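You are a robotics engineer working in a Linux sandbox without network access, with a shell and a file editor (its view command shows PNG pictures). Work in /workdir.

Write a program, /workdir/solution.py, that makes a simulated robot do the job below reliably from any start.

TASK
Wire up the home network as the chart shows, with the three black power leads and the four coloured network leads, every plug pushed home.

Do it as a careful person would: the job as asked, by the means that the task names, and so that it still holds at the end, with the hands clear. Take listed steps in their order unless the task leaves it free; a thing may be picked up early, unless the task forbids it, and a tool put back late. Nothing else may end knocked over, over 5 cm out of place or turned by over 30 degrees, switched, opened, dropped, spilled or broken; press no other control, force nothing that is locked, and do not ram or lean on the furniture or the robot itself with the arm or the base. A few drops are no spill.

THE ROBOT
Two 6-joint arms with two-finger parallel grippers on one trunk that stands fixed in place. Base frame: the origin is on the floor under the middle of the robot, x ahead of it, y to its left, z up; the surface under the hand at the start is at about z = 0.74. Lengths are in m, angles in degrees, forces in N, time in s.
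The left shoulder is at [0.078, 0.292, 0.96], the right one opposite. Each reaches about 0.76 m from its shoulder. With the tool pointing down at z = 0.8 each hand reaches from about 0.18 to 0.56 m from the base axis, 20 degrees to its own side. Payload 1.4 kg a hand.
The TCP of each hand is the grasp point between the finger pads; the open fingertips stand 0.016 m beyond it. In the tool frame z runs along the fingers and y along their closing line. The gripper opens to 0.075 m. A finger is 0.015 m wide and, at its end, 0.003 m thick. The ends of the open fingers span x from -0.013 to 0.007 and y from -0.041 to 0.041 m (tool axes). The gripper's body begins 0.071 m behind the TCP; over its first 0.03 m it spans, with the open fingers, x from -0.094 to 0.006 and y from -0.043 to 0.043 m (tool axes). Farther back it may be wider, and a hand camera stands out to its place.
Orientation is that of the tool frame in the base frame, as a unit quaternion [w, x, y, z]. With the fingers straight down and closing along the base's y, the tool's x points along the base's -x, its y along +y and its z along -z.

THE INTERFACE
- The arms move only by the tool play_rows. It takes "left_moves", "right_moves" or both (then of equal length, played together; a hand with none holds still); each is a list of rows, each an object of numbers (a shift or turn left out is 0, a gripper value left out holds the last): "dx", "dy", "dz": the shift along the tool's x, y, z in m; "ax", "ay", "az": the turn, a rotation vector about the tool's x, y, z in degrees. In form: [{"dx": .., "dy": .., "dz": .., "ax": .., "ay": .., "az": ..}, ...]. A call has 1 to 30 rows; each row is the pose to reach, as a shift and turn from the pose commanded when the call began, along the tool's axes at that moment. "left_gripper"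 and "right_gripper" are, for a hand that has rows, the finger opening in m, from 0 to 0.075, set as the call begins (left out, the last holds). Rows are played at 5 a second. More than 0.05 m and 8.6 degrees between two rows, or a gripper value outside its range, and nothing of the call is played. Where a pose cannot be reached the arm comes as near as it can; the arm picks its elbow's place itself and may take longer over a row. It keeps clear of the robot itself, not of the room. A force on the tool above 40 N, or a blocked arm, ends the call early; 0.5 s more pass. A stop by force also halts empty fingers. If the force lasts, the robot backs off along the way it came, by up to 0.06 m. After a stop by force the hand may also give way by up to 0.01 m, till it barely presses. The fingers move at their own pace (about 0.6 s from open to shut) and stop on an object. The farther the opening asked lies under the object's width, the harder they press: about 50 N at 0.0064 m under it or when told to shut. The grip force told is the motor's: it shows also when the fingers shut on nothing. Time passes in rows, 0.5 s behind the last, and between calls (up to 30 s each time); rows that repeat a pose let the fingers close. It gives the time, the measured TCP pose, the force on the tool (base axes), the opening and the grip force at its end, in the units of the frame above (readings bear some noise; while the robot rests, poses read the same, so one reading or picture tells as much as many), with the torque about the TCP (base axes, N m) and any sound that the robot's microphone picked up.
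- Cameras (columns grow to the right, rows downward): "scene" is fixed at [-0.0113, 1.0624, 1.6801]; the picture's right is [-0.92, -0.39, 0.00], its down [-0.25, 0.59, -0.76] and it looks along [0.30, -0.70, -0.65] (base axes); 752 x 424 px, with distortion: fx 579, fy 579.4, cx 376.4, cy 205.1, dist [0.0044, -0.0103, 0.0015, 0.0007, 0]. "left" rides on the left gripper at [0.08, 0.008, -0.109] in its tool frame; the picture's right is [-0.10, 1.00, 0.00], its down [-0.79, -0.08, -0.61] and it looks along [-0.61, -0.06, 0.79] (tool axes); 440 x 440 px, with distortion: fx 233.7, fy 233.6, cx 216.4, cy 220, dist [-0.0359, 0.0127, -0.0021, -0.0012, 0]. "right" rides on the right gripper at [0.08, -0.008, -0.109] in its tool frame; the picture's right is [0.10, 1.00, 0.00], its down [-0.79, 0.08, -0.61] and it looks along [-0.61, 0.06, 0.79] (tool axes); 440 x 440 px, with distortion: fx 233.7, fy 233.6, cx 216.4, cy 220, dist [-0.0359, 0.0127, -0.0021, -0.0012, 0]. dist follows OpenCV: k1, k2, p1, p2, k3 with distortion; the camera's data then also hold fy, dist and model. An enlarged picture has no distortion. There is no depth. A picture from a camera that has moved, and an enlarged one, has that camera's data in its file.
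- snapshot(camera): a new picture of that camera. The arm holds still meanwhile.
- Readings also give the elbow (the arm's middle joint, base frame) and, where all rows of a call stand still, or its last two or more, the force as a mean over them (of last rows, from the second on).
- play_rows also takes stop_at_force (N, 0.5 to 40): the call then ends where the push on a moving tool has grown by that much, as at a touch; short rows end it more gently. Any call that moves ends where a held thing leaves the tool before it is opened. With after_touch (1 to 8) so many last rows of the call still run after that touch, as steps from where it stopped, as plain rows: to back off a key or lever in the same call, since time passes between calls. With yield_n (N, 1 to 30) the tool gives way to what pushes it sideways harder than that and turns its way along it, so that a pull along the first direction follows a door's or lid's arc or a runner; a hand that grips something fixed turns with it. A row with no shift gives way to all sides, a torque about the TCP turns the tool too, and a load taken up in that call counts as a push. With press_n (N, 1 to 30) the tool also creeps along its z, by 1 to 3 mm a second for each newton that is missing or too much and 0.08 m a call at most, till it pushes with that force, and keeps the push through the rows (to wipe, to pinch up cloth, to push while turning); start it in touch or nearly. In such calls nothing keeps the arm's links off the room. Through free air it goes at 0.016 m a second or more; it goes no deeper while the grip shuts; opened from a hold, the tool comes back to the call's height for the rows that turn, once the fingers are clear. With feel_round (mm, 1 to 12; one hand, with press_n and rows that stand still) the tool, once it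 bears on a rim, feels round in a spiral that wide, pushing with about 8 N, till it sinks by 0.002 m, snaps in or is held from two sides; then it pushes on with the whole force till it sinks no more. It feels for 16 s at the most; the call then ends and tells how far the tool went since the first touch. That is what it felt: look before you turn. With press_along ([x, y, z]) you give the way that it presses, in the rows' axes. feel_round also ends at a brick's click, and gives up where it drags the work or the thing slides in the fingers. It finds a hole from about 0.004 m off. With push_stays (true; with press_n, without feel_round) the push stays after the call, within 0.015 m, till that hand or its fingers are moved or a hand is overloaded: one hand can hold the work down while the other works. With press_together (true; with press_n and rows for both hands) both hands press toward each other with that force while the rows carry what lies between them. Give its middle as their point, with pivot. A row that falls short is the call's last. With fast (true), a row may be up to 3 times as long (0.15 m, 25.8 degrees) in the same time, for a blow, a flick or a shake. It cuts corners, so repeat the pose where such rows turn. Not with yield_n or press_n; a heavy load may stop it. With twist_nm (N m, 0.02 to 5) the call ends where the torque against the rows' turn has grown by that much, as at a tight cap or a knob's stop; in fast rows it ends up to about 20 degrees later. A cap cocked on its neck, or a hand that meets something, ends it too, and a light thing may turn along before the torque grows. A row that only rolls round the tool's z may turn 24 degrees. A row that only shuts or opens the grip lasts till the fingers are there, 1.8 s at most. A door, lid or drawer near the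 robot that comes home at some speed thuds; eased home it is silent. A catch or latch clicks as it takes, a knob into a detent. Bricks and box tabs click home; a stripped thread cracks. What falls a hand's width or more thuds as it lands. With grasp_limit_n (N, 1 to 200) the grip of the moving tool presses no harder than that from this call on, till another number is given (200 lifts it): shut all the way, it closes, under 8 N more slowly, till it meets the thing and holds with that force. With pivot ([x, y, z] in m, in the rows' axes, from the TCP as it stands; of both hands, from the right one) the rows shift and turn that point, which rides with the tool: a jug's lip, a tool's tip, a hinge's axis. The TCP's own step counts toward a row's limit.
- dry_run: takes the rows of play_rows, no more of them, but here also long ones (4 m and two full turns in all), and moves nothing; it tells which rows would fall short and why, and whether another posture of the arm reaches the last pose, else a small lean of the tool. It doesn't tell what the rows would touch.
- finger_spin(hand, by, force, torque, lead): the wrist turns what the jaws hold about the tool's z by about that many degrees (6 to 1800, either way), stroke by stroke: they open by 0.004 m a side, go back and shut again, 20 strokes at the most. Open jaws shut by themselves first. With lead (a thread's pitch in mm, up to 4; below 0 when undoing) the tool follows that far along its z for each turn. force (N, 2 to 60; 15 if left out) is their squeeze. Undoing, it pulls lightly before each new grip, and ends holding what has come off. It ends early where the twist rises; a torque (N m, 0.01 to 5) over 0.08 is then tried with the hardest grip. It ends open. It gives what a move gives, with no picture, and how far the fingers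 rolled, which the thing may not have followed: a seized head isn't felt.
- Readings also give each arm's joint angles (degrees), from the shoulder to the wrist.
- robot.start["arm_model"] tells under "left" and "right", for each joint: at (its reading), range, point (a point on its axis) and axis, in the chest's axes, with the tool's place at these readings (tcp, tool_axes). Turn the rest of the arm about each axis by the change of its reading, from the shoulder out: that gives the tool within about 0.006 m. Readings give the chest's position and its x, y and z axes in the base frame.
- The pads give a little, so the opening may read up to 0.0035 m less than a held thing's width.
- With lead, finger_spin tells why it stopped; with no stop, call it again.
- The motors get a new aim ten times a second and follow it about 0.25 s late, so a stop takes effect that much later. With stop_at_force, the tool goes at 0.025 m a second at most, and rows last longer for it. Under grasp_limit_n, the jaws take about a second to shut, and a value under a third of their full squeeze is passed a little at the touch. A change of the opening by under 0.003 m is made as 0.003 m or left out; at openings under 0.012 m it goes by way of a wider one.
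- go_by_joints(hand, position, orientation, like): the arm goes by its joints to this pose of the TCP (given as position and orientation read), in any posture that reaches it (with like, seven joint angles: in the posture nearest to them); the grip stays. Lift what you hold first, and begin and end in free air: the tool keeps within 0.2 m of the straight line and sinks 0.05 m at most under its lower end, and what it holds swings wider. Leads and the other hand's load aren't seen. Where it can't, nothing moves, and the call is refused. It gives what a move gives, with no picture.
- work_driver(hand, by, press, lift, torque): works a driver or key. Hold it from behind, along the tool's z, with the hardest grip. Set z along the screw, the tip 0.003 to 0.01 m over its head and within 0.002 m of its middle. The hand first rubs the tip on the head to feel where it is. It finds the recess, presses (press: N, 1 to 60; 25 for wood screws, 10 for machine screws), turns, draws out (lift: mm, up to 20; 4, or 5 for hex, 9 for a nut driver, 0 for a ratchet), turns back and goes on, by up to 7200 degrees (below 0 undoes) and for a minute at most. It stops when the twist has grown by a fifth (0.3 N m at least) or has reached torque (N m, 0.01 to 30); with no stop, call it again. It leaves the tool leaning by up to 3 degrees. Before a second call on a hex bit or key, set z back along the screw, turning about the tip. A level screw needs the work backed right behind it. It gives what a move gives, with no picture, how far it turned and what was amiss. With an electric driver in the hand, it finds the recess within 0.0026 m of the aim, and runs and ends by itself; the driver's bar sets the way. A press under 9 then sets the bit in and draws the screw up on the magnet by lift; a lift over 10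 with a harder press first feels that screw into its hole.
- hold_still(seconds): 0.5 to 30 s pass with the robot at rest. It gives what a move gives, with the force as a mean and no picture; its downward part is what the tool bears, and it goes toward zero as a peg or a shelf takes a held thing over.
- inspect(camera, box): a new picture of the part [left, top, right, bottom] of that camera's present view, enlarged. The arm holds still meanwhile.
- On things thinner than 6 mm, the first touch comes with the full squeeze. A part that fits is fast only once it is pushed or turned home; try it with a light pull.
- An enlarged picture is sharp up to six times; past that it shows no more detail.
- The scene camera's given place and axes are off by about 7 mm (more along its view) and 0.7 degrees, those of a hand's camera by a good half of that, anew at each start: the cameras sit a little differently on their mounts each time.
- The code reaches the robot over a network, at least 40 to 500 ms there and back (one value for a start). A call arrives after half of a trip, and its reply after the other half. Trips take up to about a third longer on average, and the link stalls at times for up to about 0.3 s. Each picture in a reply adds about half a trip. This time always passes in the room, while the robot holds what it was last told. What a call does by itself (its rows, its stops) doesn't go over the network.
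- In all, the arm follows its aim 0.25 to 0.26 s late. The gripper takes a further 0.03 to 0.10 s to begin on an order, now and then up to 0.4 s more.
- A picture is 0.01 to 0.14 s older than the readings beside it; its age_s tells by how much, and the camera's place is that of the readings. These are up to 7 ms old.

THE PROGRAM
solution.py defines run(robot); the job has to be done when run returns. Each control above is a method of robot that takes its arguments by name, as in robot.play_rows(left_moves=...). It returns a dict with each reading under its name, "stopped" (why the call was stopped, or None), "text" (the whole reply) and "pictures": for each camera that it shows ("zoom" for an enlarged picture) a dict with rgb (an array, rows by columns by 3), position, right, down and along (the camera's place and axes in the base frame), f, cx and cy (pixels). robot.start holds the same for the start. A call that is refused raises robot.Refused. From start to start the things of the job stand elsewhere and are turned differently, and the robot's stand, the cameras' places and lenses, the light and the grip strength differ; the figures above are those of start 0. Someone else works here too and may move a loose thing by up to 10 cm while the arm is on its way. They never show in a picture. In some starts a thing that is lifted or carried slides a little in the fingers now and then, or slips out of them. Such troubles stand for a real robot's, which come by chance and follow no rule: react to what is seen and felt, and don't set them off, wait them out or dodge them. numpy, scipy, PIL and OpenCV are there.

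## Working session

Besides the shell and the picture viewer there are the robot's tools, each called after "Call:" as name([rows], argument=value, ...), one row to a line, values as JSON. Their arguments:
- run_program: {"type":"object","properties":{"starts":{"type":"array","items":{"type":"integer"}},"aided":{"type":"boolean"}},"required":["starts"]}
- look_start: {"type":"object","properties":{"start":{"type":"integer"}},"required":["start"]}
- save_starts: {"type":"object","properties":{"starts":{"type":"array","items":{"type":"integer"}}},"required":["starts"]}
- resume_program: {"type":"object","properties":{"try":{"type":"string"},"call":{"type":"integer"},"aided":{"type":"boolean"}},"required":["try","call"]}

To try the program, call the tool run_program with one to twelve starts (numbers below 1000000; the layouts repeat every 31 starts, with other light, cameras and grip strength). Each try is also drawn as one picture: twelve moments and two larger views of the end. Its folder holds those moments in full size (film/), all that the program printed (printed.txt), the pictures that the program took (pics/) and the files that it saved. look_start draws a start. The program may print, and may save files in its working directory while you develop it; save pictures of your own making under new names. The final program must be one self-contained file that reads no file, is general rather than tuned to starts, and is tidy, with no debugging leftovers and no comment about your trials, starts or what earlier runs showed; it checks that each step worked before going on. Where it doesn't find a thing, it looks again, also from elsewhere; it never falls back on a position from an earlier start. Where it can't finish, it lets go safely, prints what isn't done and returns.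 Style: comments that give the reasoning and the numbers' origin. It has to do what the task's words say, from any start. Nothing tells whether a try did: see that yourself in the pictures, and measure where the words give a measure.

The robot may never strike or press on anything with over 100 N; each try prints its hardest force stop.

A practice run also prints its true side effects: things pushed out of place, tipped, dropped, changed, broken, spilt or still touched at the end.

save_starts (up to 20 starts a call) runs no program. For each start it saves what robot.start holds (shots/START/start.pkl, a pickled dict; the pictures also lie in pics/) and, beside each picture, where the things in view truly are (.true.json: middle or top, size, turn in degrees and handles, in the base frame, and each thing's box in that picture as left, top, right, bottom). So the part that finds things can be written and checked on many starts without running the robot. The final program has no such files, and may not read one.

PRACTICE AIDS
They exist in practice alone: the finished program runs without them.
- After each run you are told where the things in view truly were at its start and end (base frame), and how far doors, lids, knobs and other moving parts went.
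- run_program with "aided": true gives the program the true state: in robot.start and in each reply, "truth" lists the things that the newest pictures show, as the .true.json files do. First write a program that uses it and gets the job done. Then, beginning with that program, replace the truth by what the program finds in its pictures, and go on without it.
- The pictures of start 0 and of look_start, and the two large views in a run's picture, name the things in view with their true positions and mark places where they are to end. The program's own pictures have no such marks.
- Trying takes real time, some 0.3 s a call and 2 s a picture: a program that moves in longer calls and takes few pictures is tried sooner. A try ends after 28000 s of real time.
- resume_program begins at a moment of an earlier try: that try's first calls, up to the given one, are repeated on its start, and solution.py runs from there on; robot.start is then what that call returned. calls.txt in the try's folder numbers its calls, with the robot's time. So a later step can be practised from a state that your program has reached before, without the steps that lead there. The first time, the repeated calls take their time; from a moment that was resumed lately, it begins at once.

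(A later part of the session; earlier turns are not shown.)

View /workdir/tmp/a.png

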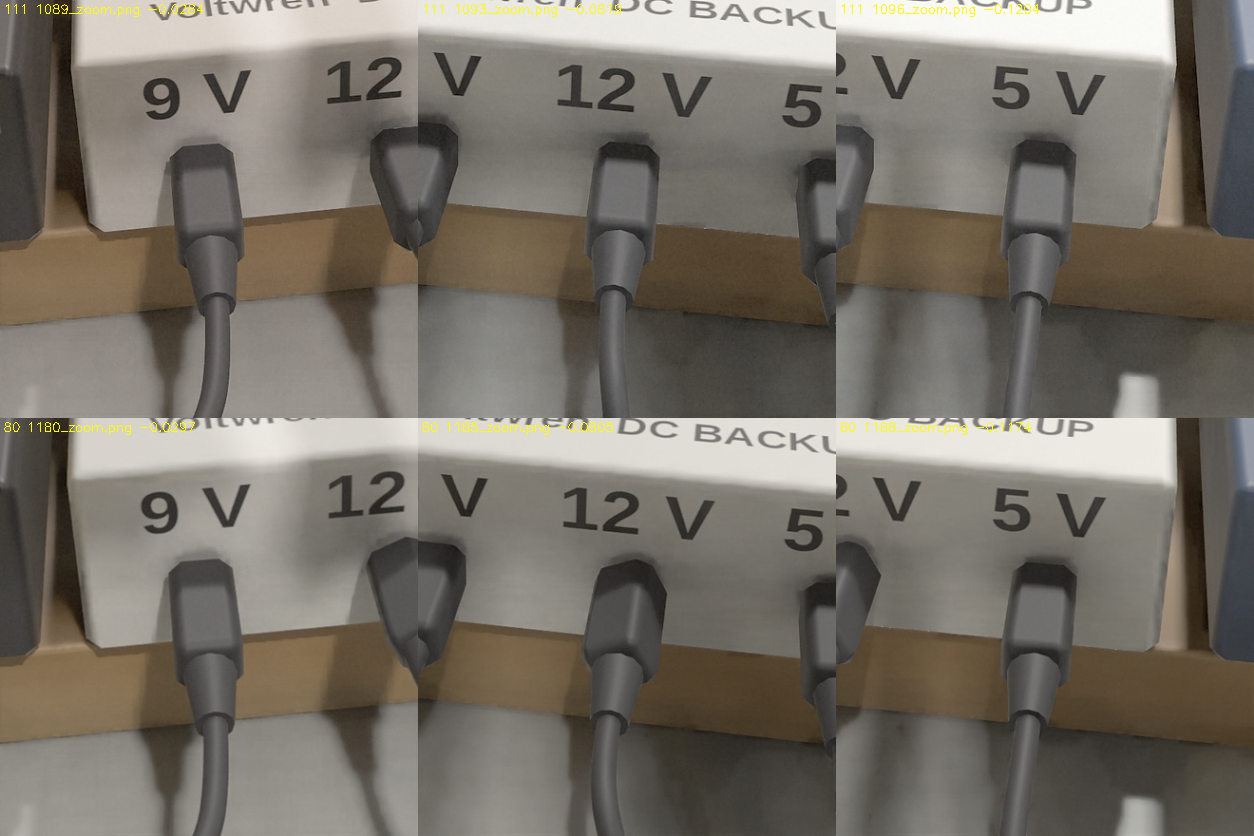

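```bash
cd /workdir; ls; wc -l src/*.py final.py solution.py; cmp final.py solution.py && echo same
```

```text
__pycache__
bak030
bak_final_040.py
build.py
dev
final.py
mont.py
old
pics
runs
shots
solution.py
src
start0
tmp
   606 src/1.py
   560 src/2.py
   946 src/3.py
  2080 final.py
  2080 solution.py
  6272 total
same
```

```bash
cd /workdir; cat src/1.py
```

```text
"""Wires up the home network as the chart shows: seven leads, fourteen plugs.

The arms' readings are off by millimetres and degrees, while a port's mouth forgives about 1.5 mm. So all work is done in the frame
of the rack (the board with the five devices), which the hand cameras keep sighting; a Kalman filter learns each arm's errors from it.

The work is a loop: survey the table, trace every lead from plug to plug, do one thing, look again. The one thing is to turn over a
lead that lies latch down, to lay a loose plug where it can be grasped, or to push a plug in till it is heard to snap home.
At the end each port is looked at closely.

The rack's frame: x into the devices, from the plane of their fronts; y to the left, from the board's middle; z up from the table.
Lengths are in m and angles in radians unless said otherwise. A pose is a 4 x 4 matrix, a twist is a rotation vector and a shift.
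The sizes of the rack, the plugs and the fingers are measured from enlarged pictures of the hand cameras.
"""
from collections import Counter
from itertools import combinations, islice, product

import cv2
import numpy as np
from scipy.spatial.transform import Rotation

MM = 0.001

# The chart's seven links; it leaves their order free. A finished lead hangs in an arc over the table and traps what lies under it,
# so they are made in one sweep from right to left, with the loose leads kept ahead of the arcs.
LINKS = [("blue", "switch 2", "wall LOFT"),
         ("green", "switch 3", "wall STUDY"),
         ("black", "backup 5V", "switch 5V"),
         ("yellow", "router LAN2", "switch 1"),
         ("black", "router 12V", "backup 12V"),
         ("black", "modem 9V", "backup 9V"),
         ("red", "modem LAN", "router WAN")]


class Trouble(Exception):
    """A step didn't go as planned; the hand lets go and the job is looked at afresh."""


# ---------------------------------------------------------------------------------------------------------------------------------
# Geometry

def pose(rotation=np.eye(3), position=(0, 0, 0)):
    T = np.eye(4)
    T[:3, :3], T[:3, 3] = rotation, position
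    return T


def inverse(T):
    return pose(T[:3, :3].T, -T[:3, :3].T @ T[:3, 3])


def apply(T, points):
    return np.asarray(points, float) @ T[:3, :3].T + T[:3, 3]


def shifted(T, x=0.0, y=0.0, z=0.0):
    return pose(position=(x, y, z)) @ T


def turn(vector):
    return cv2.Rodrigues(np.asarray(vector, float))[0]


def turn_of(rotation):
    return Rotation.from_matrix(rotation).as_rotvec()


def twist_pose(twist):
    return pose(turn(twist[:3]), twist[3:])


def nudge(T, twist, about):
    """T after a twist whose turn is about a given point."""
    R = turn(twist[:3])
    return pose(R, about - R @ about + twist[3:]) @ T


def twist_between(T, start, about):
    """The twist that nudges start into T."""
    change = T @ inverse(start)
    return np.r_[turn_of(change[:3, :3]), apply(change, about) - about]


def norm(v):
    return np.linalg.norm(v, axis=-1)


def unit(v):
    return v / (np.linalg.norm(v, axis=-1, keepdims=True) + 1e-12)


def ramp(value, low, high):
    """0 at low, 1 at high, and level beyond them."""
    return np.clip((value - low) / (high - low), 0, 1)


def box_corners(x0, x1, y0, y1, z0, z1):
    return np.array(list(product((x0, x1), (y0, y1), (z0, z1))), float)


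def tool_pose(position, yaw=0.0, lean=0.0):
    """The tool pointing down, then leaned so that the fingers point ahead, then turned about the vertical (degrees)."""
    return pose(Rotation.from_euler("ZY", [yaw, -lean], degrees=True).as_matrix() @ np.diag([-1.0, 1.0, -1.0]), position)


# ---------------------------------------------------------------------------------------------------------------------------------
# Pictures, and the fitting of a model's edges to them

# Steps in log colour, which don't depend on how bright the light is: towards lighter, and towards the board's brown.
LIGHT = np.ones(3) / 3
WOOD = np.array([0.8, 0, -0.8])


def sample(image, pixels):
    """Bilinear samples of an image at an array of pixels of any shape."""
    flat = np.asarray(pixels, np.float32).reshape(-1, 2)
    count = len(flat)
    flat = np.resize(flat, (-(-count // 1024), 1024, 2))  # cv2.remap takes fewer than 32768 rows and columns
    values = cv2.remap(image, flat, None, cv2.INTER_LINEAR, borderMode=cv2.BORDER_REPLICATE)
    return values.reshape(-1, *image.shape[2:])[:count].reshape(*np.shape(pixels)[:-1], *image.shape[2:])


class Picture:
    """A picture with its lens. free is 0 where the hand or a held plug hides the scene."""

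    def __init__(self, data):
        self.rgb = np.asarray(data["rgb"])
        self.focal = np.array([data["f"], data.get("fy", data["f"])], float)
        self.centre = np.array([data["cx"], data["cy"]], float)
        self.dist = np.array(data.get("dist", np.zeros(5)), float)
        axes = np.array([data["right"], data["down"], data["along"]], float).T
        self.reported = pose(Rotation.from_matrix(axes).as_matrix(), data["position"])
        # The blur and the added 12 grey levels keep the grain of dark parts from swelling in the logarithm.
        self.smooth = cv2.GaussianBlur(self.rgb.astype(np.float32) + 12, (0, 0), 0.7)
        self.log = np.log(self.smooth)
        self.free = np.ones(self.rgb.shape[:2], np.float32)
        self.free[:2] = self.free[-2:] = self.free[:, :2] = self.free[:, -2:] = 0

    def project(self, points):
        """The pixels of points in the camera's frame, by OpenCV's lens model."""
        depth = np.maximum(points[..., 2], 0.01)
        x, y = points[..., 0] / depth, points[..., 1] / depth
        k1, k2, p1, p2, _ = self.dist
        r2 = np.minimum(x * x + y * y, 4)
        radial = 1 + k1 * r2 + k2 * r2 * r2
        return np.stack([x * radial + 2 * p1 * x * y + p2 * (r2 + 2 * x * x),
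                         y * radial + 2 * p2 * x * y + p1 * (r2 + 2 * y * y)], -1) * self.focal + self.centre

    def sees(self, pixels):
        return sample(self.free, pixels) > 0.99

    def hide(self, solids, margin):
        """Leaves out what convex solids (corners in the camera's frame) cover, with a margin at the fingers' distance of 0.14."""
        hidden = np.zeros(self.free.shape, np.uint8)
        for corners in solids:
            cv2.fillConvexPoly(hidden, cv2.convexHull(np.round(np.clip(self.project(corners), -3000, 3000)).astype(np.int32)), 1)
        size = 2 * int(margin * self.focal[0] / 0.14) + 1
        self.free[cv2.dilate(hidden, cv2.getStructuringElement(cv2.MORPH_ELLIPSE, (size, size))) > 0] = 0


class Edges:
    """Short bits of outline: a point, the edge's direction, the way across it, the step in log colour that way, and a weight."""

    def __init__(self, table=np.zeros((0, 13))):
        self.table, self.weight = table, table[:, 12]
        self.point, self.along, self.across, self.step = np.split(table[:, :12], 4, axis=1)

    def __add__(self, other):
        return Edges(np.vstack([self.table, other.table]))

    @staticmethod
    def of(point, along, across, step, weight=1.0):
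        table = np.zeros((len(point), 13))
        table[:, :3], table[:, 3:6], table[:, 6:9], table[:, 9:12], table[:, 12] = point, along, across, step, weight
        return Edges(table)

    @staticmethod
    def line(a, b, across, step, spacing, weight=1.0):
        a, b = np.array(a, float), np.array(b, float)
        count = max(1, round(norm(b - a) / spacing))
        return Edges.of(a + np.outer((np.arange(count) + 0.5) / count, b - a), unit(b - a), across, step, weight)

    def seen(self, picture, T):
        """Pixels and normals in the picture; T takes the model into the camera's frame."""
        pixel = picture.project(apply(T, self.point))
        along = unit(picture.project(apply(T, self.point + 1e-4 * self.along)) - pixel)
        normal = along[:, ::-1] * [1, -1]
        side = ((picture.project(apply(T, self.point + 1e-4 * self.across)) - pixel) * normal).sum(1)
        return pixel, normal * np.where(side < 0, -1, 1)[:, None]


def find_edges(picture, pixel, normal, step, reach):
    """For each edge, the offset along its normal of the best colour step within reach (pixels), and that step's strength."""
    offsets = np.arange(-np.ceil(reach) - 2.5, np.ceil(reach) + 2.6, 0.5)
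    along = normal[:, ::-1] * [1, -1]
    grid = pixel[:, None, None] + offsets[:, None, None] * normal[:, None, None] + np.arange(-1, 2)[:, None] * along[:, None, None]
    profile = sample(picture.smooth, grid).mean(2)
    rise, level, offsets = profile[:, 2:] - profile[:, :-2], profile[:, 1:-1], offsets[1:-1]
    slope = np.einsum("nkc,nc->nk", rise / level, step)
    peak = np.zeros_like(slope)
    peak[:, 3:-3] = (slope * (slope >= np.roll(slope, 1, 1)) * (slope > np.roll(slope, -1, 1)) * (slope > 0))[:, 3:-3]
    rows = np.arange(len(slope))
    best = np.clip(np.argmax(peak * np.exp(-0.5 * (offsets / reach) ** 2), 1), 3, len(offsets) - 4)
    strength = peak[rows, best]
    # A relative step peaks on the dark side of a blurred edge, so the place is taken from the plain step, by a parabola.
    plain = np.einsum("nkc,nc->nk", rise, step / level[rows, best])
    best = best - 2 + np.argmax(plain[rows[:, None], best[:, None] + np.arange(-2, 3)], 1)
    before, top, after = (plain[rows, best + k] for k in (-1, 0, 1))
    return offsets[best] + np.clip(0.25 * (after - before) / np.maximum(2 * top - before - after, 1e-6), -0.5, 0.5), strength


def search(picture, edges, poses, reach, faint=0.04):
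    """The best of the poses, each also tried shifted over the picture by up to reach pixels: that pose, the shift, and which edges
    are in view. An edge scores by how well the picture's gradient points its way; gradients under faint count little."""
    kind = np.unique(np.round(np.abs(unit(edges.step)), 1), axis=0, return_inverse=True)[1]
    signs, maps = np.sign(edges.step[:, 0] + 1e-9), {}

    def response(k, sector):
        if (k, sector) not in maps:
            first, angle = np.flatnonzero(kind == k)[0], sector * np.pi / 8
            dy, dx = np.gradient(picture.log @ (edges.step[first] * signs[first]).astype(np.float32))
            across, along = dx * np.cos(angle) + dy * np.sin(angle), dx * np.sin(angle) - dy * np.cos(angle)
            value = across / (np.hypot(across, 1.5 * along) + faint) * picture.free
            maps[k, sector] = np.pad(cv2.GaussianBlur(value.astype(np.float32), (0, 0), 0.8), 2 * reach)
        return maps[k, sector]

    found, size = [], 2 * reach + 1
    for T in poses:
        pixel, normal = edges.seen(picture, T)
        sector = (np.round(np.arctan2(normal[:, 1], normal[:, 0]) * 8 / np.pi).astype(int) + 8 * (signs < 0)) % 16
        score, corner = np.zeros((size, size), np.float32), np.round(pixel).astype(int) + reach
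        in_view = (corner >= 0).all(1) & (corner < np.add(picture.free.shape[::-1], 2 * reach)).all(1)
        for i in np.flatnonzero(in_view):
            x, y = corner[i]
            score += edges.weight[i] * response(kind[i], sector[i])[y:y + size, x:x + size]
        _, top, _, where = cv2.minMaxLoc(score)
        found.append((top, T, np.array(where) - reach, in_view))
    return max(found, key=lambda result: result[0])[1:]


def jacobian(picture, points, about):
    """How the pixels of points (camera frame) move with a twist about a point."""
    base = picture.project(points)
    moves = [np.cross(axis, points - about) for axis in np.eye(3)] + list(np.eye(3))
    return np.stack([(picture.project(points + 1e-5 * move) - base) / 1e-5 for move in moves], -1)


def first_guess(picture, edges, poses, reach, stiffness, about, faint=0.04):
    """The best pose of search, moved so that it shows where search found it. stiffness is the 6 x 6 prior on that twist."""
    T, shift, in_view = search(picture, edges, poses, reach, faint)
    J = jacobian(picture, apply(T, edges.point[in_view]), about).reshape(-1, 6)
    return nudge(T, np.linalg.solve(J.T @ J + 30 * stiffness, J.T @ np.tile(shift, in_view.sum())), about)


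def align(pictures, edges, T, stiffness, about, reaches, guess=None, swell=0.0):
    """Robust least squares for the pose (model to camera) at which the edges lie on colour steps, one round for each reach (pixels).
    stiffness is the prior on the twist from T; swell (pixels) is how much thicker or thinner blur may make the whole outline look.
    Gives the pose, the number and the share of the edges that were found, and the pictures' information on the twist."""
    start, twist = T, np.zeros(6) if guess is None else twist_between(guess, T, about)
    for reach in reaches:
        T = nudge(start, twist, about)
        rows, offsets, weights, tried = [], [], [], 0
        for picture in pictures:
            pixel, normal = edges.seen(picture, T)
            ok = picture.sees(pixel)
            if ok.any():
                offset, strength = find_edges(picture, pixel[ok], normal[ok], edges.step[ok], reach)
                rows.append(np.einsum("nk,nkj->nj", normal[ok], jacobian(picture, apply(T, edges.point[ok]), about + twist[3:])))
                offsets.append(offset)
                weights.append(edges.weight[ok] * ramp(strength, 0.03, 0.06))  # a step under 3 % a pixel is grain
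                tried += edges.weight[ok].sum()
        if not rows:
            return T, 0, 0, np.zeros((6, 6))
        J, offset, weight = np.vstack(rows), np.concatenate(offsets), np.concatenate(weights)
        misfit = offset
        for scale in (reach / 1.5, reach / 3, reach / 3, reach / 4):
            w = weight / (1 + (misfit / scale) ** 2) ** 2
            common = w * swell ** 2 / (0.5 + w.sum() * swell ** 2)
            weighted = J.T * w - np.outer(J.T @ w, common)
            information = weighted @ J
            step = np.linalg.solve(information + stiffness, weighted @ offset - stiffness @ twist)
            misfit = offset - J @ step
            misfit = misfit - common @ misfit
        twist = twist + step
    hits = (weight * (abs(misfit) < 0.5 * reach)).sum()
    return nudge(start, twist, about), hits, hits / tried, information


def variances(angle, length):
    """The 6 x 6 covariance of a twist with these standard deviations."""
    return np.diag([angle ** 2] * 3 + [length ** 2] * 3)


def firmness(angle, length):
    return np.linalg.inv(variances(angle, length))


# ---------------------------------------------------------------------------------------------------------------------------------
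# The rack

PORTS = {name: y * MM for name, y in (
    ("modem LAN", 313), ("modem 9V", 273),
    ("router 12V", 212), ("router WAN", 172), ("router LAN1", 132), ("router LAN2", 90),
    ("backup 9V", 35), ("backup 12V", -3), ("backup 5V", -41),
    ("switch 5V", -98), ("switch 1", -136), ("switch 2", -174), ("switch 3", -212),
    ("wall STUDY", -271), ("wall LOFT", -313))}
PORT_Z, TOP_Z = 45 * MM, 70 * MM  # the ports' axes and the devices' tops
BOARD_X, BOARD_Y, BOARD_Z = 5.5 * MM, 360 * MM, 26.6 * MM  # the board's front, half length and top
< truncated lines 308-327 >
...os(a), np.sin(a)]
            edges += Edges.of(middle + out * (3.15 * MM + grow), np.cross(out, [1, 0, 0]), out, step)
        else:
            for (out, half, along), side in product((([0, 1, 0], 6.4, [0, 0, 3.5]), ([0, 0, 1], 4.5, [0, 5, 0])), (-1, 1)):
                out, along = side * np.array(out), MM * np.array(along)
                at = middle + out * (half * MM + grow)
                edges += Edges.line(at - along, at + along, out, step, 2.4 * MM)
    return edges


def rack_edges(filled=()):
    """The empty ports, the board's foot, and the devices' lower and (rounded, so weaker) upper front edges."""
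    edges = Edges.line([BOARD_X, -BOARD_Y, 0], [BOARD_X, BOARD_Y, 0], [0, 0, 1], WOOD, 6 * MM, 0.5)
    for left, right, _ in DEVICES.values():
        a, b = (left - 4) * MM, (right + 4) * MM
        edges += Edges.line([2 * MM, a, BOARD_Z], [2 * MM, b, BOARD_Z], [0, 0, -1], WOOD, 6 * MM, 0.5)
        edges += Edges.line([1.75 * MM, a, 68.3 * MM], [1.75 * MM, b, 68.3 * MM], [0, 0, 1], LIGHT, 6 * MM, 0.3)
    return sum((port_edges(name) for name in PORTS if name not in filled), edges)


def device_ends(camera):
    """The upright edges at the white devices' ends that a camera there sees in outline, against the board or a dark neighbour.
    They fix the place along the rack when most ports are filled."""
    edges = Edges()
    for left, right, look in DEVICES.values():
        for y, inwards in ((left, -1), (right, 1)):
            if look == WHITE and 0.005 < inwards * (camera[1] - y * MM) < -0.9 * camera[0]:
                step, top = (-WOOD, 46) if abs(y) > 300 else (LIGHT, 64)
                edges += Edges.line(*(MM * np.array([2, y + 0.2 * inwards, z]) for z in (30, top)), [0, inwards, 0], step, 2 * MM)
    return edges


def rack_patches():
    """Points on the table, the board and the devices' fronts and (better lit) tops, and their looks."""
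    points, looks = [], []
    for y in np.arange(-372, 373, 8.0):
        rows = [(-8, 0, WHITE)] + ([(5, 6, BROWN), (5, 16, BROWN)] if abs(y) < 357 else [(0, 6, WHITE), (0, 18, WHITE)])
        for left, right, look in DEVICES.values():
            if right < y < left:
                rows += [(0, 34, look), (0, 53, look), (10, 70, np.add(look, (0.3, 0))), (40, 70, np.add(look, (0.3, 0)))]
        points += [(x, y, z) for x, z, _ in rows]
        looks += [look for _, _, look in rows]
    return np.array(points) * MM, np.array(looks, float)


def rack_likeness(picture, poses, stride):
    """For each pose, the correlation of the patches' looks with the picture, a little less where few of them are in view."""
    points, looks = (values[::stride] for values in rack_patches())
    image = np.dstack([picture.log @ LIGHT.astype(np.float32), picture.log[..., 0] - picture.log[..., 2], picture.free])
    local = np.einsum("nij,mj->nmi", poses[:, :3, :3], points) + poses[:, None, :3, 3]
    values = sample(image, picture.project(local.astype(np.float32)))
    seen = (values[..., 2:] > 0.99).astype(np.float32)
    count = seen.sum(1, keepdims=True) + 1e-6
    a, b = ((v - (v * seen).sum(1, keepdims=True) / count) * seen * np.float32([1, 1.5])
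            for v in (values[..., :2], looks[None].astype(np.float32)))
    correlation = (a * b).sum((1, 2)) / np.sqrt((a * a).sum((1, 2)) * (b * b).sum((1, 2)) + 1e-6)
    return correlation * (count[:, 0, 0] / len(points)) ** 0.25


def locate_rack(picture, T, spread, about, seed):
    """The pose (rack to camera) that looks most like the picture, bred from random twists from T with that covariance."""
    rng, root = np.random.default_rng(seed), np.linalg.cholesky(spread)

    def poses(x):
        twists, moves = x @ root.T, np.tile(np.eye(4), (len(x), 1, 1))
        moves[:, :3, :3] = Rotation.from_rotvec(twists[:, :3]).as_matrix()
        moves[:, :3, 3] = about - moves[:, :3, :3] @ about + twists[:, 3:]
        return moves @ T

    x = rng.normal(size=(5000, 6))
    for shrink in (0.3, 0.2, 0.12, 0.08, 0.05, 0.03, 0):
        score = rack_likeness(picture, poses(x), 3 if shrink > 0.15 else 1) - 0.002 * (x ** 2).sum(1)
        best = x[np.argsort(-score)[:25]]
        x = np.vstack([best, np.repeat(best, 25, 0) + shrink * rng.normal(size=(625, 6))])
    return poses(best[:1])[0]


def fit_rack(picture, edges, T, wide=False):
    """As align, from a pose that may be some pixels, a degree and 2 % in distance off, or (wide) three times that."""
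    about, count = apply(T, [0, np.clip(inverse(T)[1, 3], -0.3, 0.3), PORT_Z]), 3 if wide else 1
    steps, stiffness = range(-count, count + 1), firmness(0.03, 0.01)
    poses = [nudge(T, np.r_[0, 0, (0.015 if wide else 0.012) * i, 0.02 * k * about], about) for i, k in product(steps, steps)]
    guess = first_guess(picture, edges, poses, 22 if wide else 10, stiffness, about)
    return align([picture], edges, T, 0.25 * stiffness, about, [3, 2.5, 2, 1.5, 1.5], guess)


# ---------------------------------------------------------------------------------------------------------------------------------
# The hand

# Sections of a finger in the tool's frame, from the tip back: its thickness, and its back and front edge along x.
FINGER_Z = MM * np.array([17.3, 15, 12, 6, 0, -8, -15, -25, -35, -45])
FINGER_OUT = MM * np.array([2.4, 2.94, 3.49, 4.48, 5.52, 6.74, 8.61, 12.81, 16.82, 20.89])
FINGER_BACK = MM * np.array([6.0, 6.07, 6.1, 6.2, 6.3, 6.4, 6.5, 6.6, 6.7, 6.87])
FINGER_FRONT = MM * np.array([-5.2, -6.9, -9.45, -15, -19.8, -24.7, -29.1, -35.9, -50, -65])
PAD = 0.38 * MM  # a finger's inner face lies so far outside the opening that is read
# The same, carried on over the gripper's body and its camera as the robot's description gives them.
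HAND_Z = np.r_[FINGER_Z, MM * np.array([-55, -71, -88, -92, -160])]
HAND_OUT = np.r_[FINGER_OUT, MM * np.array([25, 31, 33, 33, 40])]
HAND_BACK = np.r_[FINGER_BACK, MM * np.array([7, 7, 7, 100, 100])]
HAND_FRONT = np.r_[FINGER_FRONT, MM * np.array([-80, -94, -94, -94, -94])]


def finger_edges(gap):
    """The dark fingers' outline as their own camera sees it; the inner edges show only when they are wide open."""
    edges = Edges()
    for side in (-1, 1):
        outer = np.c_[FINGER_BACK, side * (gap / 2 + PAD + FINGER_OUT), FINGER_Z]
        inner = np.c_[FINGER_FRONT, np.full(10, side * (gap / 2 + PAD)), FINGER_Z]
        for k in range(1, 9):
            edges += Edges.line(outer[k], outer[k + 1], [0, side, 0], LIGHT, 2.5 * MM)
            if k < 7 and gap > 0.04:
                edges += Edges.line(inner[k], inner[k + 1], [0, -side, 0], LIGHT, 3 * MM)
        tip = [(5.07 * MM, side * (gap / 2 + PAD + y * MM), FINGER_Z[0]) for y in (1, 1.6)]
        edges += Edges.of(tip, [0, 1, 0], [0, 0, 1], LIGHT, 2)
    return edges


def hand_solids(gap):
    """The fingers and the gripper's body as convex pieces in the tool's frame."""
    z, out, front = np.r_[FINGER_Z, -0.06], np.r_[FINGER_OUT, 0.027], np.r_[FINGER_FRONT, -0.09]
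    solids = [box_corners(-0.09, 0.008, -0.06, 0.06, -0.12, -0.055)]
    for side in (-1, 1):
        rings = [[(x, side * (gap / 2 + PAD + y), h) for x in (0.0065, f) for y in (0, o)] for h, o, f in zip(z, out, front)]
        solids += [a + b for a, b in zip(rings, rings[1:])]
    return solids


# ---------------------------------------------------------------------------------------------------------------------------------
# Plugs. A plug's frame lies in the middle of its body's front, with x along the nose and z towards the latch.

# The step in log colour from the table onto a lead.
HUES = {"red": np.array([1, -0.5, -0.5]), "yellow": np.array([0.5, 0.5, -1]), "green": np.array([-0.6, 1, -0.4]),
        "blue": np.array([-0.9, -0.1, 1]), "black": -LIGHT}
PLUG_MIDDLE, BOOT_END = np.array([-12 * MM, 0, 0]), np.array([-35.2 * MM, 0, 0])
LATCH = MM * np.array([(-6, 0, 8.8), (-7, 0, 9.1), (-8, 0, 9.4)])


def block(x0, x1, half_y, half_z, bevel=0):
    half, middle = np.array([(x1 - x0) / 2, half_y, half_z]), np.array([(x0 + x1) / 2, 0, 0])
    signs = box_corners(-1, 1, -1, 1, -1, 1)
    return MM * np.vstack([middle + signs * (half - bevel * (1 - axis)) for axis in np.eye(3)])


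def cone(x0, x1, r0, r1):
    a = np.arange(16) * np.pi / 8
    return MM * np.vstack([np.c_[np.full(16, x), r * np.cos(a), r * np.sin(a)] for x, r in ((x0, r0), (x1, r1))])


def plug_parts(colour):
    """The corners of the boot, the body and the nose (sizes in mm)."""
    boot = cone(-35.2, -23.5, 3.05, 4.6)
    if colour == "black":
        return [boot, block(-23.5, 0, 6, 6, 2.3), cone(0, 9, 2.5, 2.5)]
    return [boot, block(-23.5, 0, 7, 6, 2.3), block(0, 13, 5.5, 4)]


def nose_length(colour):
    return plug_parts(colour)[2][:, 0].max()


def plug_pose(middle, yaw, pitch=0.0, roll=0.0):
    rotation = Rotation.from_euler("ZYX", [yaw, -pitch, roll]).as_matrix()
    return pose(rotation, middle - rotation @ PLUG_MIDDLE)


def plug_angles(plug):
    yaw, pitch, roll = Rotation.from_matrix(plug[:3, :3]).as_euler("ZYX")
    return yaw, -pitch, roll


def rolled(plug, angle):
    return plug @ pose(turn([angle, 0, 0]))


def unrolled(plug):
    return plug_pose(apply(plug, PLUG_MIDDLE), *plug_angles(plug)[:2])


def endwise(plug):
    """The plug turned end for end where it lies."""
    return nudge(plug, np.r_[np.pi * plug[:3, 2], 0, 0, 0], apply(plug, PLUG_MIDDLE))


def doubt(roll, pitch, yaw, along, across, up):
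    """A plug's covariance in its own axes, from degrees and millimetres."""
    return np.diag(np.r_[np.radians([roll, pitch, yaw]), MM * np.array([along, across, up])] ** 2)


def in_polygon(polygon, pixels, margin):
    """Whether pixels lie in a convex polygon (in the order that cv2.convexHull gives), by more than margin."""
    along, offset = unit(np.roll(polygon, -1, 0) - polygon), pixels[:, None] - polygon
    return ((along[:, 0] * offset[..., 1] - along[:, 1] * offset[..., 0]) > margin).all(1)


def silhouette(part, picture, T, spacing):
    """Samples of a convex part's outline (the two corners that each lies between, and how far along), and the outline's polygon."""
    pixels = picture.project(apply(T, part))
    a = cv2.convexHull(pixels.astype(np.float32), returnPoints=False).ravel()
    b = np.roll(a, -1)
    ends = np.cumsum(norm(pixels[b] - pixels[a]))
    at, starts = np.arange(spacing / 2, ends[-1], spacing), np.r_[0, ends[:-1]]
    k = np.searchsorted(ends, at)
    return part[a[k]], part[b[k]], ((at - starts[k]) / (ends[k] - starts[k]))[:, None], pixels[a]


def plug_edges(colour, picture, T, spacing=2.5, nose=True):
    """A plug's outline as seen at T: its parts' outlines, less what lies within another part and where the cable leaves the boot."""
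    parts, edges = plug_parts(colour), Edges()
    lines = [silhouette(part, picture, T, spacing) for part in parts]
    for i, (part, (a, b, share, _)) in enumerate(zip(parts, lines)):
        point = a + share * (b - a)
        pixel = picture.project(apply(T, point))
        if i < 2:
            ok, step, weight = ~in_polygon(lines[1 - i][3], pixel, -0.7), HUES[colour], 1
            if inverse(T)[0, 3] > 0:
                ok &= ~in_polygon(lines[2][3], pixel, -0.7)
            if i == 0:
                ok &= a[:, 0] != b[:, 0]
        else:
            ok, step, weight = ~in_polygon(lines[1][3], pixel, -1.5) & nose, -LIGHT if colour == "black" else LIGHT, 0.3
        edges += Edges.of(point[ok], unit(b - a)[ok], (part.mean(0) - point)[ok], step, weight)
    return edges


def fit_plug(picture, T, colour, spread, reach, turns=(0,), nose=True):
    """Plug to camera from a guess T that is good to reach, and its covariance; also the new covariance and the share of the outline
    that was found. Neighbouring edges err alike, so the picture's information counts as a quarter."""
    about, axes = apply(T, PLUG_MIDDLE), np.kron(np.eye(2), T[:3, :3])
    stiffness = 0.5 * axes @ np.linalg.inv(spread) @ axes.T
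    scale = picture.focal[0] / norm(about) * MM  # pixels to the millimetre
    edges = plug_edges(colour, picture, T, max(2.5, scale), nose)
    poses = [nudge(T, np.r_[T[:3, 2] * angle, 0, 0, 0], about) for angle in turns]
    guess = first_guess(picture, edges, poses, int(reach / MM * scale), stiffness, about, 0.3)
    for size in (1.5, 1.0, 0.6):
        edges, reaches = plug_edges(colour, picture, guess, max(2.5, 0.7 * scale), nose), [max(1.5, size * scale)] * 2
        guess, _, share, information = align([picture], edges, T, 4 * stiffness, about, reaches, guess, 0.25 * scale)
    return guess, 0.5 * axes.T @ np.linalg.inv(stiffness + information / 4) @ axes, share


def contrast(picture, T, colour):
    """The mean step in colour across a plug's outline; a black plug's shadow has the same shape, but a smaller step."""
    edges = plug_edges(colour, picture, T)
    pixel, normal = edges.seen(picture, T)
    steps = ((sample(picture.log, pixel + 2 * normal) - sample(picture.log, pixel - 2 * normal)) * edges.step).sum(1)
    return np.mean(steps * edges.weight * picture.sees(pixel))


def fit_lying_plug(picture, T, colour, spread, reach, rolls):
    """As fit_plug, for a plug that the twist in its cable may have rolled by one of these angles (degrees)."""
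    fits = [fit_plug(picture, rolled(T, np.radians(roll)), colour, spread, reach, (-0.12, 0, 0.12)) for roll in rolls]
    return fits[np.argmax([contrast(picture, fit[0], colour) + 0.03 * (roll == 0) for fit, roll in zip(fits, rolls)])]


def fit_held_plug(picture, T, colour, spread):
    """As fit_plug, for a plug between the pads. If it isn't where it is expected, it has slid or tipped between them.
    A network plug's nose is left out: from behind it is as grey as the table."""
    nose = colour == "black"
    fits = [fit_plug(picture, T, colour, spread + doubt(0.5, 2, 0.5, 0.7, 0.3, 0.7), 3 * MM, nose=nose)]
    if fits[0][2] < 0.8:
        for pitch in np.radians([-30, -20, -10, 0, 10, 20]):
            tipped = nudge(T, np.r_[T[:3, 1] * pitch, 0, 0, 0], apply(T, PLUG_MIDDLE))
            fits.append(fit_plug(picture, tipped, colour, spread + doubt(1, 5, 1, 5, 0.3, 2.5), 7 * MM, nose=nose))
    return max(fits, key=lambda fit: fit[2] + 0.15 * (fit is fits[0]))


def find_latch(picture, T, colour):
    """A network plug's grey latch reaches back over its coloured body. Gives the roll from T at which it shows as a stripe that
    lacks a good third of the body's colour, or None."""
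    hue, angles = unit(HUES[colour] - HUES[colour].mean()), np.radians(np.arange(-60, 61, 3))

    def tint(points):
        return sample(picture.log, picture.project(points)) @ hue

    sideways = 2.4 * MM * unit(np.cross(T[:3, 0], T[:3, 3]))
    latch = np.array([apply(rolled(T, angle), LATCH) for angle in angles])
    body = np.median(tint(apply(T, np.outer(np.linspace(-20, -8, 7), [MM, 0, 0]))))
    stripe = np.mean(np.minimum(tint(latch + sideways), tint(latch - sideways)) - tint(latch), 1) / max(body, 0.3)
    return angles[stripe.argmax()] if stripe.max() > 0.35 else None
```

```bash
cd /workdir; sed -n 305,330p src/1.py; sed -n 1,300p src/2.py
```

```text
    ("wall STUDY", -271), ("wall LOFT", -313))}
PORT_Z, TOP_Z = 45 * MM, 70 * MM  # the ports' axes and the devices' tops
BOARD_X, BOARD_Y, BOARD_Z = 5.5 * MM, 360 * MM, 26.6 * MM  # the board's front, half length and top
TABLE_EDGE = -0.262
# Looks, as log brightness and log of red over blue; and each device's left and right end (mm) and look.
WHITE, BLACK, NAVY, BROWN = (0.3, 0), (-1.2, 0), (-0.8, -0.6), (-0.5, 0.8)
DEVICES = {"modem": (340, 244, WHITE), "router": (234, 68, BLACK), "backup": (58, -64, WHITE),
           "switch": (-74, -236, NAVY), "wall": (-246, -338, WHITE)}


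def port_pose(name):
    """The pose of a plug that is home in that port."""
    return pose(position=[0, PORTS[name], PORT_Z])


def port_edges(name):
    """A power port is a hole of 6.3 mm, a network port one of 12.8 by 9 mm; on a dark device a light rim runs round it."""
    edges, middle = Edges(), port_pose(name)[:3, 3]
    dark = DEVICES[name.split()[0]][2] != WHITE
    for grow, step in [(-0.25 * MM, LIGHT), (1.05 * MM, -LIGHT)] if dark else [(0, LIGHT)]:
        if name.endswith("V"):
            a = np.arange(12) * np.pi / 6
            out = np.c_[0 * a, np.cos(a), np.sin(a)]
            edges += Edges.of(middle + out * (3.15 * MM + grow), np.cross(out, [1, 0, 0]), out, step)
        else:
            for (out, half, along), side in product((([0, 1, 0], 6.4, [0, 0, 3.5]), ([0, 0, 1], 4.5, [0, 5, 0])), (-1, 1)):
# ---------------------------------------------------------------------------------------------------------------------------------
# The arms

SIDES = ("left", "right")
JOINTS = [0, 1, 3, 4, 5, 6]  # of the seven angles that are read, the third never moves
JOINT_STIFFNESS = np.array([350, 350, 350, 20, 20, 20.0])  # N m a radian: the torque over the angle by which a joint trails its aim
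TRAVEL_Z = 0.11  # the fingertips clear the devices and the hanging leads


class Chain:
    """An arm's kinematics in the base frame, from the robot's own model."""

    def __init__(self, model, chest):
        self.at = np.radians(model["at"])[JOINTS]
        self.range = np.radians(model["range"])[JOINTS]
        self.range[2, 0] = np.radians(42)  # the robot reports a pose as out of reach before the elbow is straighter than this
        self.points = np.array(model["point"])[JOINTS] + chest
        self.axes = unit(np.array(model["axis"])[JOINTS])
        self.tool = pose(Rotation.from_matrix(np.array(model["tool_axes"]).T).as_matrix(), np.array(model["tcp"]) + chest)

    def joints(self, q):
        """The tool's pose, and a point on each joint's axis with that axis."""
        T, points, axes = np.eye(4), [], []
        for point, axis, angle in zip(self.points, self.axes, q - self.at):
            points.append(apply(T, point))
            axes.append(T[:3, :3] @ axis)
            R = turn(axis * angle)
            T = T @ pose(R, point - R @ point)
        return T @ self.tool, np.array(points), np.array(axes)

    def forward(self, q):
        """The tool's pose and its Jacobian."""
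        T, points, axes = self.joints(q)
        return T, np.vstack([axes.T, np.cross(axes, T[:3, 3] - points).T])

    def solve(self, target, q):
        """Joint angles near q that come closest to the target, and whether they reach it."""
        for _ in range(40):
            T, J = self.forward(q)
            error = twist_between(target, T, T[:3, 3])
            if np.abs(error).max() < 1e-5:
                return q, True
            step = np.linalg.solve(J.T @ J + 1e-5 * np.eye(6), J.T @ error)
            q = q + step / max(1, np.abs(step).max() / 0.4)
        return q, False

    def room(self, q):
        """The least distance of a joint from its end."""
        return np.minimum(q - self.range[:, 0], self.range[:, 1] - q).min()

    def clearance(self, q):
        """How far the hand (a ball round its camera and one round its body) is from where the robot stops it: a bar across the
        trunk's front, and the upper arm. The sizes follow the limits that dry_run reports."""
        T, points, _ = self.joints(q)
        hand, gaps = apply(T, [(0.091, 0, -0.124), (-0.033, 0, -0.048)]), []
        for a, b in (np.array([(0.123, -0.4, 0.829), (0.123, 0.4, 0.829)]), points[1:3]):
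            nearest = a + np.outer(np.clip((hand - a) @ (b - a) / ((b - a) @ (b - a)), 0, 1), b - a)
            gaps.append(norm(hand - nearest) - [0.057, 0.115])
        return np.min(gaps)


class Belief:
    """A Kalman filter over the rack's place (x, y, z, yaw) and, for each arm, six joint offsets, a twist of the tool that passes as
    the arm moves on, and the twist of the camera on its mount."""
    PASSING = np.array([0.003] * 3 + [0.8 * MM] * 3)

    def __init__(self):
        self.reset()

    def reset(self):
        """The rack stands somewhere ahead on the table. The other spreads follow the robot's description: 2 to 6 degrees at the
        tool, and about 4 mm and 0.4 degrees for a hand's camera."""
        arm = np.r_[[0.025] * 3, [0.045] * 3, self.PASSING, [0.006] * 3, 3 * MM, 3 * MM, 4.5 * MM]
        self.x = np.r_[0.52, 0.04, 0.738, np.zeros(37)]
        self.P = np.diag(np.r_[0.08, 0.1, 0.007, 0.1, arm, arm] ** 2)

    def rack(self, x=None):
        """The rack's pose in the base frame."""
        x = self.x if x is None else x
        return pose(turn([0, 0, x[3]]), x[:3])

    def fade(self, first, share):
        """Keeps only a share of the passing twist that begins at that index."""
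        part = slice(first, first + 6)
        self.x[part] *= share
        self.P[part] *= share
        self.P[:, part] *= share
        self.P[part, part] += (1 - share ** 2) * np.diag(self.PASSING ** 2)

    def slope(self, model, about):
        """How the pose model(x) twists with each part of the state."""
        T = model(self.x)
        return np.array([twist_between(model(self.x + 1e-6 * e), T, about) for e in np.eye(len(self.x))]).T * 1e6

    def update(self, H, information, pull):
        gain = self.P @ H.T @ np.linalg.inv(np.eye(len(H)) + information @ H @ self.P @ H.T)
        self.x = self.x + gain @ pull
        self.P = self.P - gain @ information @ H @ self.P
        self.P = (self.P + self.P.T) / 2

    def observe(self, model, about, pictures, edges, reaches, guess, least, rough=1.0):
        """Fits the edges, whose pose in the camera is model(x), and takes the fit in if it finds the least share of them and is
        no great surprise. An edge is good to half a pixel, a whole fit at best to 0.06 degrees and 0.2 mm (times rough)."""
        noise, floor = 0.5, rough ** 2 * variances(0.001, 0.2 * MM)
        T, H = model(self.x), self.slope(model, about)
        spread = H @ self.P @ H.T + floor
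        stiffness = noise ** 2 * np.linalg.inv(4 * spread)
        fitted, hits, share, information = align(pictures, edges, T, stiffness, about, reaches, guess)
        twist = twist_between(fitted, T, about)
        good = hits > 20 and share > least and twist @ np.linalg.solve(spread, twist) < 40
        if good:
            limit = np.linalg.inv(noise ** 2 * np.eye(6) + information @ floor)
            self.update(H, limit @ information, limit @ (information + stiffness) @ twist)
        return good


class Arm:
    """One arm with its camera. Targets are true poses of the tool in the rack's frame; the belief turns them into readings."""

    def __init__(self, robot, side, belief):
        self.robot, self.side, self.belief = robot, side, belief
        self.sign, self.first = 1 if side == "left" else -1, 4 + 18 * SIDES.index(side)  # first: where its part of the state begins
        self.chain = Chain(robot.start["arm_model"][side], np.array(robot.start["chest position"]))
        self.posture = list(robot.start[side + "_joint angles"])
        self.reading, self.wide, self.held, self.sounds = None, None, None, []
        self.read(robot.start)
        self.told_mount = inverse(self.reading) @ Picture(robot.start["pictures"][side]).reported

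    def ask(self, control, **arguments):
        try:
            reply = control(**arguments)
        except self.robot.Refused as refusal:
            raise Trouble(str(refusal)) from refusal
        if reply.get("heard"):
            self.sounds.append(str(reply["heard"]))
        return reply

    def heard(self, sound):
        return any(sound in text for text in self.sounds)

    def read(self, reply):
        w, x, y, z = reply[self.side + "_orientation"]
        reading = pose(Rotation.from_quat([x, y, z, w]).as_matrix(), reply[self.side + "_position"])
        if self.reading is not None:
            moved = twist_between(reading, self.reading, self.reading[:3, 3])
            self.belief.fade(self.first + 6, np.exp(-norm(moved[3:]) / 0.25 - norm(moved[:3]) / 0.8))
        self.reading, self.q = reading, np.radians(reply[self.side + "_joint angles"])[JOINTS]
        self.gap, self.force = reply[self.side + "_finger_gap"], np.array(reply[self.side + "_force"])

    def errors(self, x=None):
        """This arm's part of a state: the joint offsets, the passing twist and the mount's twist."""
        return (self.belief.x if x is None else x)[self.first:self.first + 18].reshape(3, 6)

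    def mount(self, x=None):
        """The camera's true pose in the tool's frame."""
        twist = self.errors(x)[2]
        return pose(position=twist[3:]) @ self.told_mount @ pose(turn(twist[:3]))

    def tool(self, x=None):
        """The tool's true pose in the rack's frame."""
        offsets, passing, _ = self.errors(x)
        bend = self.chain.forward(self.q + offsets)[0] @ inverse(self.chain.forward(self.q)[0])
        return inverse(self.belief.rack(x)) @ bend @ self.reading @ twist_pose(passing)

    def camera(self, x=None):
        return self.tool(x) @ self.mount(x)

    def miss(self, target):
        return twist_between(self.tool(), target, target[:3, 3])

    def reading_for(self, target):
        """What the motors read when the tool truly stands at the target."""
        offsets, passing, _ = self.errors()
        true = self.belief.rack() @ target @ inverse(twist_pose(passing))
        q, _ = self.chain.solve(true, self.q + offsets)
        return self.chain.forward(q - offsets)[0] @ inverse(self.chain.forward(q)[0]) @ true

    def loaded(self, target, point, force):
        """The command under which the soft joints hold the tool at the target while a point of it pushes ahead with that force.
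        Without this the wrist gives way and the plug jams askew in the port's mouth."""
        goal = self.reading_for(target)
        q, _ = self.chain.solve(goal @ inverse(self.reading) @ self.chain.forward(self.q)[0], self.q)
        T, J = self.chain.forward(q)
        push = self.belief.rack()[:3, 0] * force
        give = J.T @ np.r_[np.cross(T[:3, :3] @ point, push), push] / JOINT_STIFFNESS
        return goal @ inverse(T) @ self.chain.forward(q + give)[0]

    def reaches(self, *targets):
        """Whether the arm can pass these poses one after the other, with 2 degrees and 5 mm to spare."""
        offsets, q = self.errors()[0], self.q
        for target in targets:
            q, solved = self.chain.solve(self.belief.rack() @ target, q + offsets)
            q = q - offsets
            if not solved or self.chain.room(q) < 0.04 or self.chain.clearance(q) < 0.005:
                return False
        return True

    def play(self, goals, step=0.035, grip=None, gently=False):
        """Passes through poses that are given from the tool's present one, in rows of at most step and 7.5 degrees (the robot allows
        0.05 and 8.6). gently ends the move at 20 N, which is just more than the joints' friction shows as."""
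        poses = [np.eye(4)]
        for goal in goals:
            last = poses[-1]
            rotation, shift = turn_of(last[:3, :3].T @ goal[:3, :3]), goal[:3, 3] - last[:3, 3]
            count = int(max(norm(shift) / step, norm(rotation) / 0.13)) + 1
            poses += [pose(last[:3, :3] @ turn(rotation * k / count), last[:3, 3] + shift * k / count) for k in range(1, count + 1)]
        for first in range(0, len(poses) - 1, 30):
            moves = [inverse(poses[first]) @ T for T in poses[first + 1:first + 31]]
            rows = [np.r_[T[:3, 3], np.degrees(turn_of(T[:3, :3]))].tolist() for T in moves]
            options = {self.side + "_moves": [dict(zip(("dx", "dy", "dz", "ax", "ay", "az"), row)) for row in rows]}
            if grip is not None:
                options[self.side + "_gripper"] = float(grip)
            if gently:
                options["stop_at_force"] = 20
            reply = self.ask(self.robot.play_rows, **options)
            self.read(reply)
            if reply["stopped"] or "out of reach" in reply["text"]:
                raise Trouble(reply["stopped"] or "the arm fell short of its aim")

    def grip(self, gap):
        self.play([np.eye(4)] * 3, grip=gap)

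    def shut(self):
        """The second call lets the pads sink in before the opening is read."""
        self.grip(0)
        self.grip(0)

    def go(self, *targets, **options):
        """Through the targets; the last row is repeated, since the arm trails its aim."""
        goals = [inverse(self.reading) @ self.reading_for(target) for target in targets]
        self.play(goals + goals[-1:], **options)

    def set_down(self, path):
        self.go(*path[:-1], step=0.015)
        self.go(path[-1], step=0.015, gently=True)

    def travel(self, target, **options):
        """To the target by way of the travelling height; the way bulges where the straight one can't be taken."""
        start, end = (shifted(T, z=max(0, TRAVEL_Z - T[2, 3])) for T in (self.tool(), target))
        twist = twist_between(end, start, start[:3, 3])
        ways = [[shifted(nudge(start, share * twist, start[:3, 3]), x, 0, z) for share in (0.2, 0.4, 0.6, 0.8)]
                for x, z in ((0, 0), (0.04, 0), (-0.04, 0), (0, 0.05), (0.08, 0.02))]
        self.go(start, *next((way for way in ways if self.reaches(*way)), []), end, target, **options)

    def swing(self, target):
        """To the target by the joints, in the posture that the arm began in."""
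        goal = self.reading_for(target)
        orientation = np.roll(Rotation.from_matrix(goal[:3, :3]).as_quat(), 1).tolist()
        self.read(self.ask(self.robot.go_by_joints, hand=self.side, position=goal[:3, 3].tolist(), orientation=orientation,
                           like=self.posture))

    def settle(self, target, tolerance, tries):
        """Friction makes small moves fall short or jump, so the miss (mm along the rack's axes) is taken out bit by bit.
        More than 12 N means that the fingers touch something."""
        for _ in range(tries):
            miss, tool = self.miss(target), self.tool()
            if (np.abs(miss[3:]) < MM * np.array(tolerance)).all() and np.abs(miss[:3]).max() < 0.03 or norm(self.force) > 12:
                break
            self.go(nudge(tool, -0.6 * miss, tool[:3, 3]))

    def masked(self, picture, margin):
        if margin:
            picture.hide([apply(inverse(self.mount()), solid) for solid in hand_solids(self.gap)], margin)
        return picture

    def snapshot(self, margin=2 * MM):
        """A picture without the hand in it (margin 0 keeps it); the camera's reported place is the freshest reading."""
        self.wide = Picture(self.ask(self.robot.snapshot, camera=self.side)["pictures"][self.side])
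        self.reading = self.wide.reported @ inverse(self.told_mount)
        return self.masked(self.wide, margin)

    def zoom(self, point, half, margin=MM):
        """An enlarged picture round a point of the rack's frame, about half to each side of it; it is sharp up to six times."""
        local, size = apply(inverse(self.camera()), point), self.wide.free.shape[0]
        reach = int(np.clip(half / norm(local) * self.wide.focal[0], size / 12, size / 2 - 1))
        x, y = np.clip(np.round(self.wide.project(local)), reach, size - reach)
        box = [int(x - reach), int(y - reach), int(x + reach), int(y + reach)]
        return self.masked(Picture(self.ask(self.robot.inspect, camera=self.side, box=box)["pictures"]["zoom"]), margin)

    def see_fingers(self):
        """Learns how the camera sits on its mount from where the fingers show; tells whether they were found."""
        def model(x):
            return inverse(self.mount(x))

        wide, edges, T = self.snapshot(0), finger_edges(self.gap), model(self.belief.x)
        about = T[:3, 3]
        best, shift, _ = search(wide, edges, [nudge(T, np.r_[0, 0, 0, about * k], about) for k in np.arange(-3, 4) * 0.02], 16)
        guess = nudge(best, np.r_[0, 0, 0, shift / wide.focal * best[2, 3], 0], about)
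        guess = align([wide], edges, T, firmness(0.007, 0.004), about, [3, 2], guess)[0]
        pictures = [wide, self.zoom(apply(self.tool(), [0, 0, -0.008]), 0.052, 0)]
        return self.belief.observe(model, about, pictures, edges, [3, 2, 1.5, 1.5], guess, 0.6)

    def rack_in_camera(self, x=None):
        return inverse(self.camera(x))

    def facing(self):
        """The point of the rack in front of the camera, in the camera's frame."""
        return apply(self.rack_in_camera(), [0, np.clip(self.camera()[1, 3], -0.3, 0.3), PORT_Z])

    def see_rack(self, pictures, filled=(), guess=None, rough=1.0):
```

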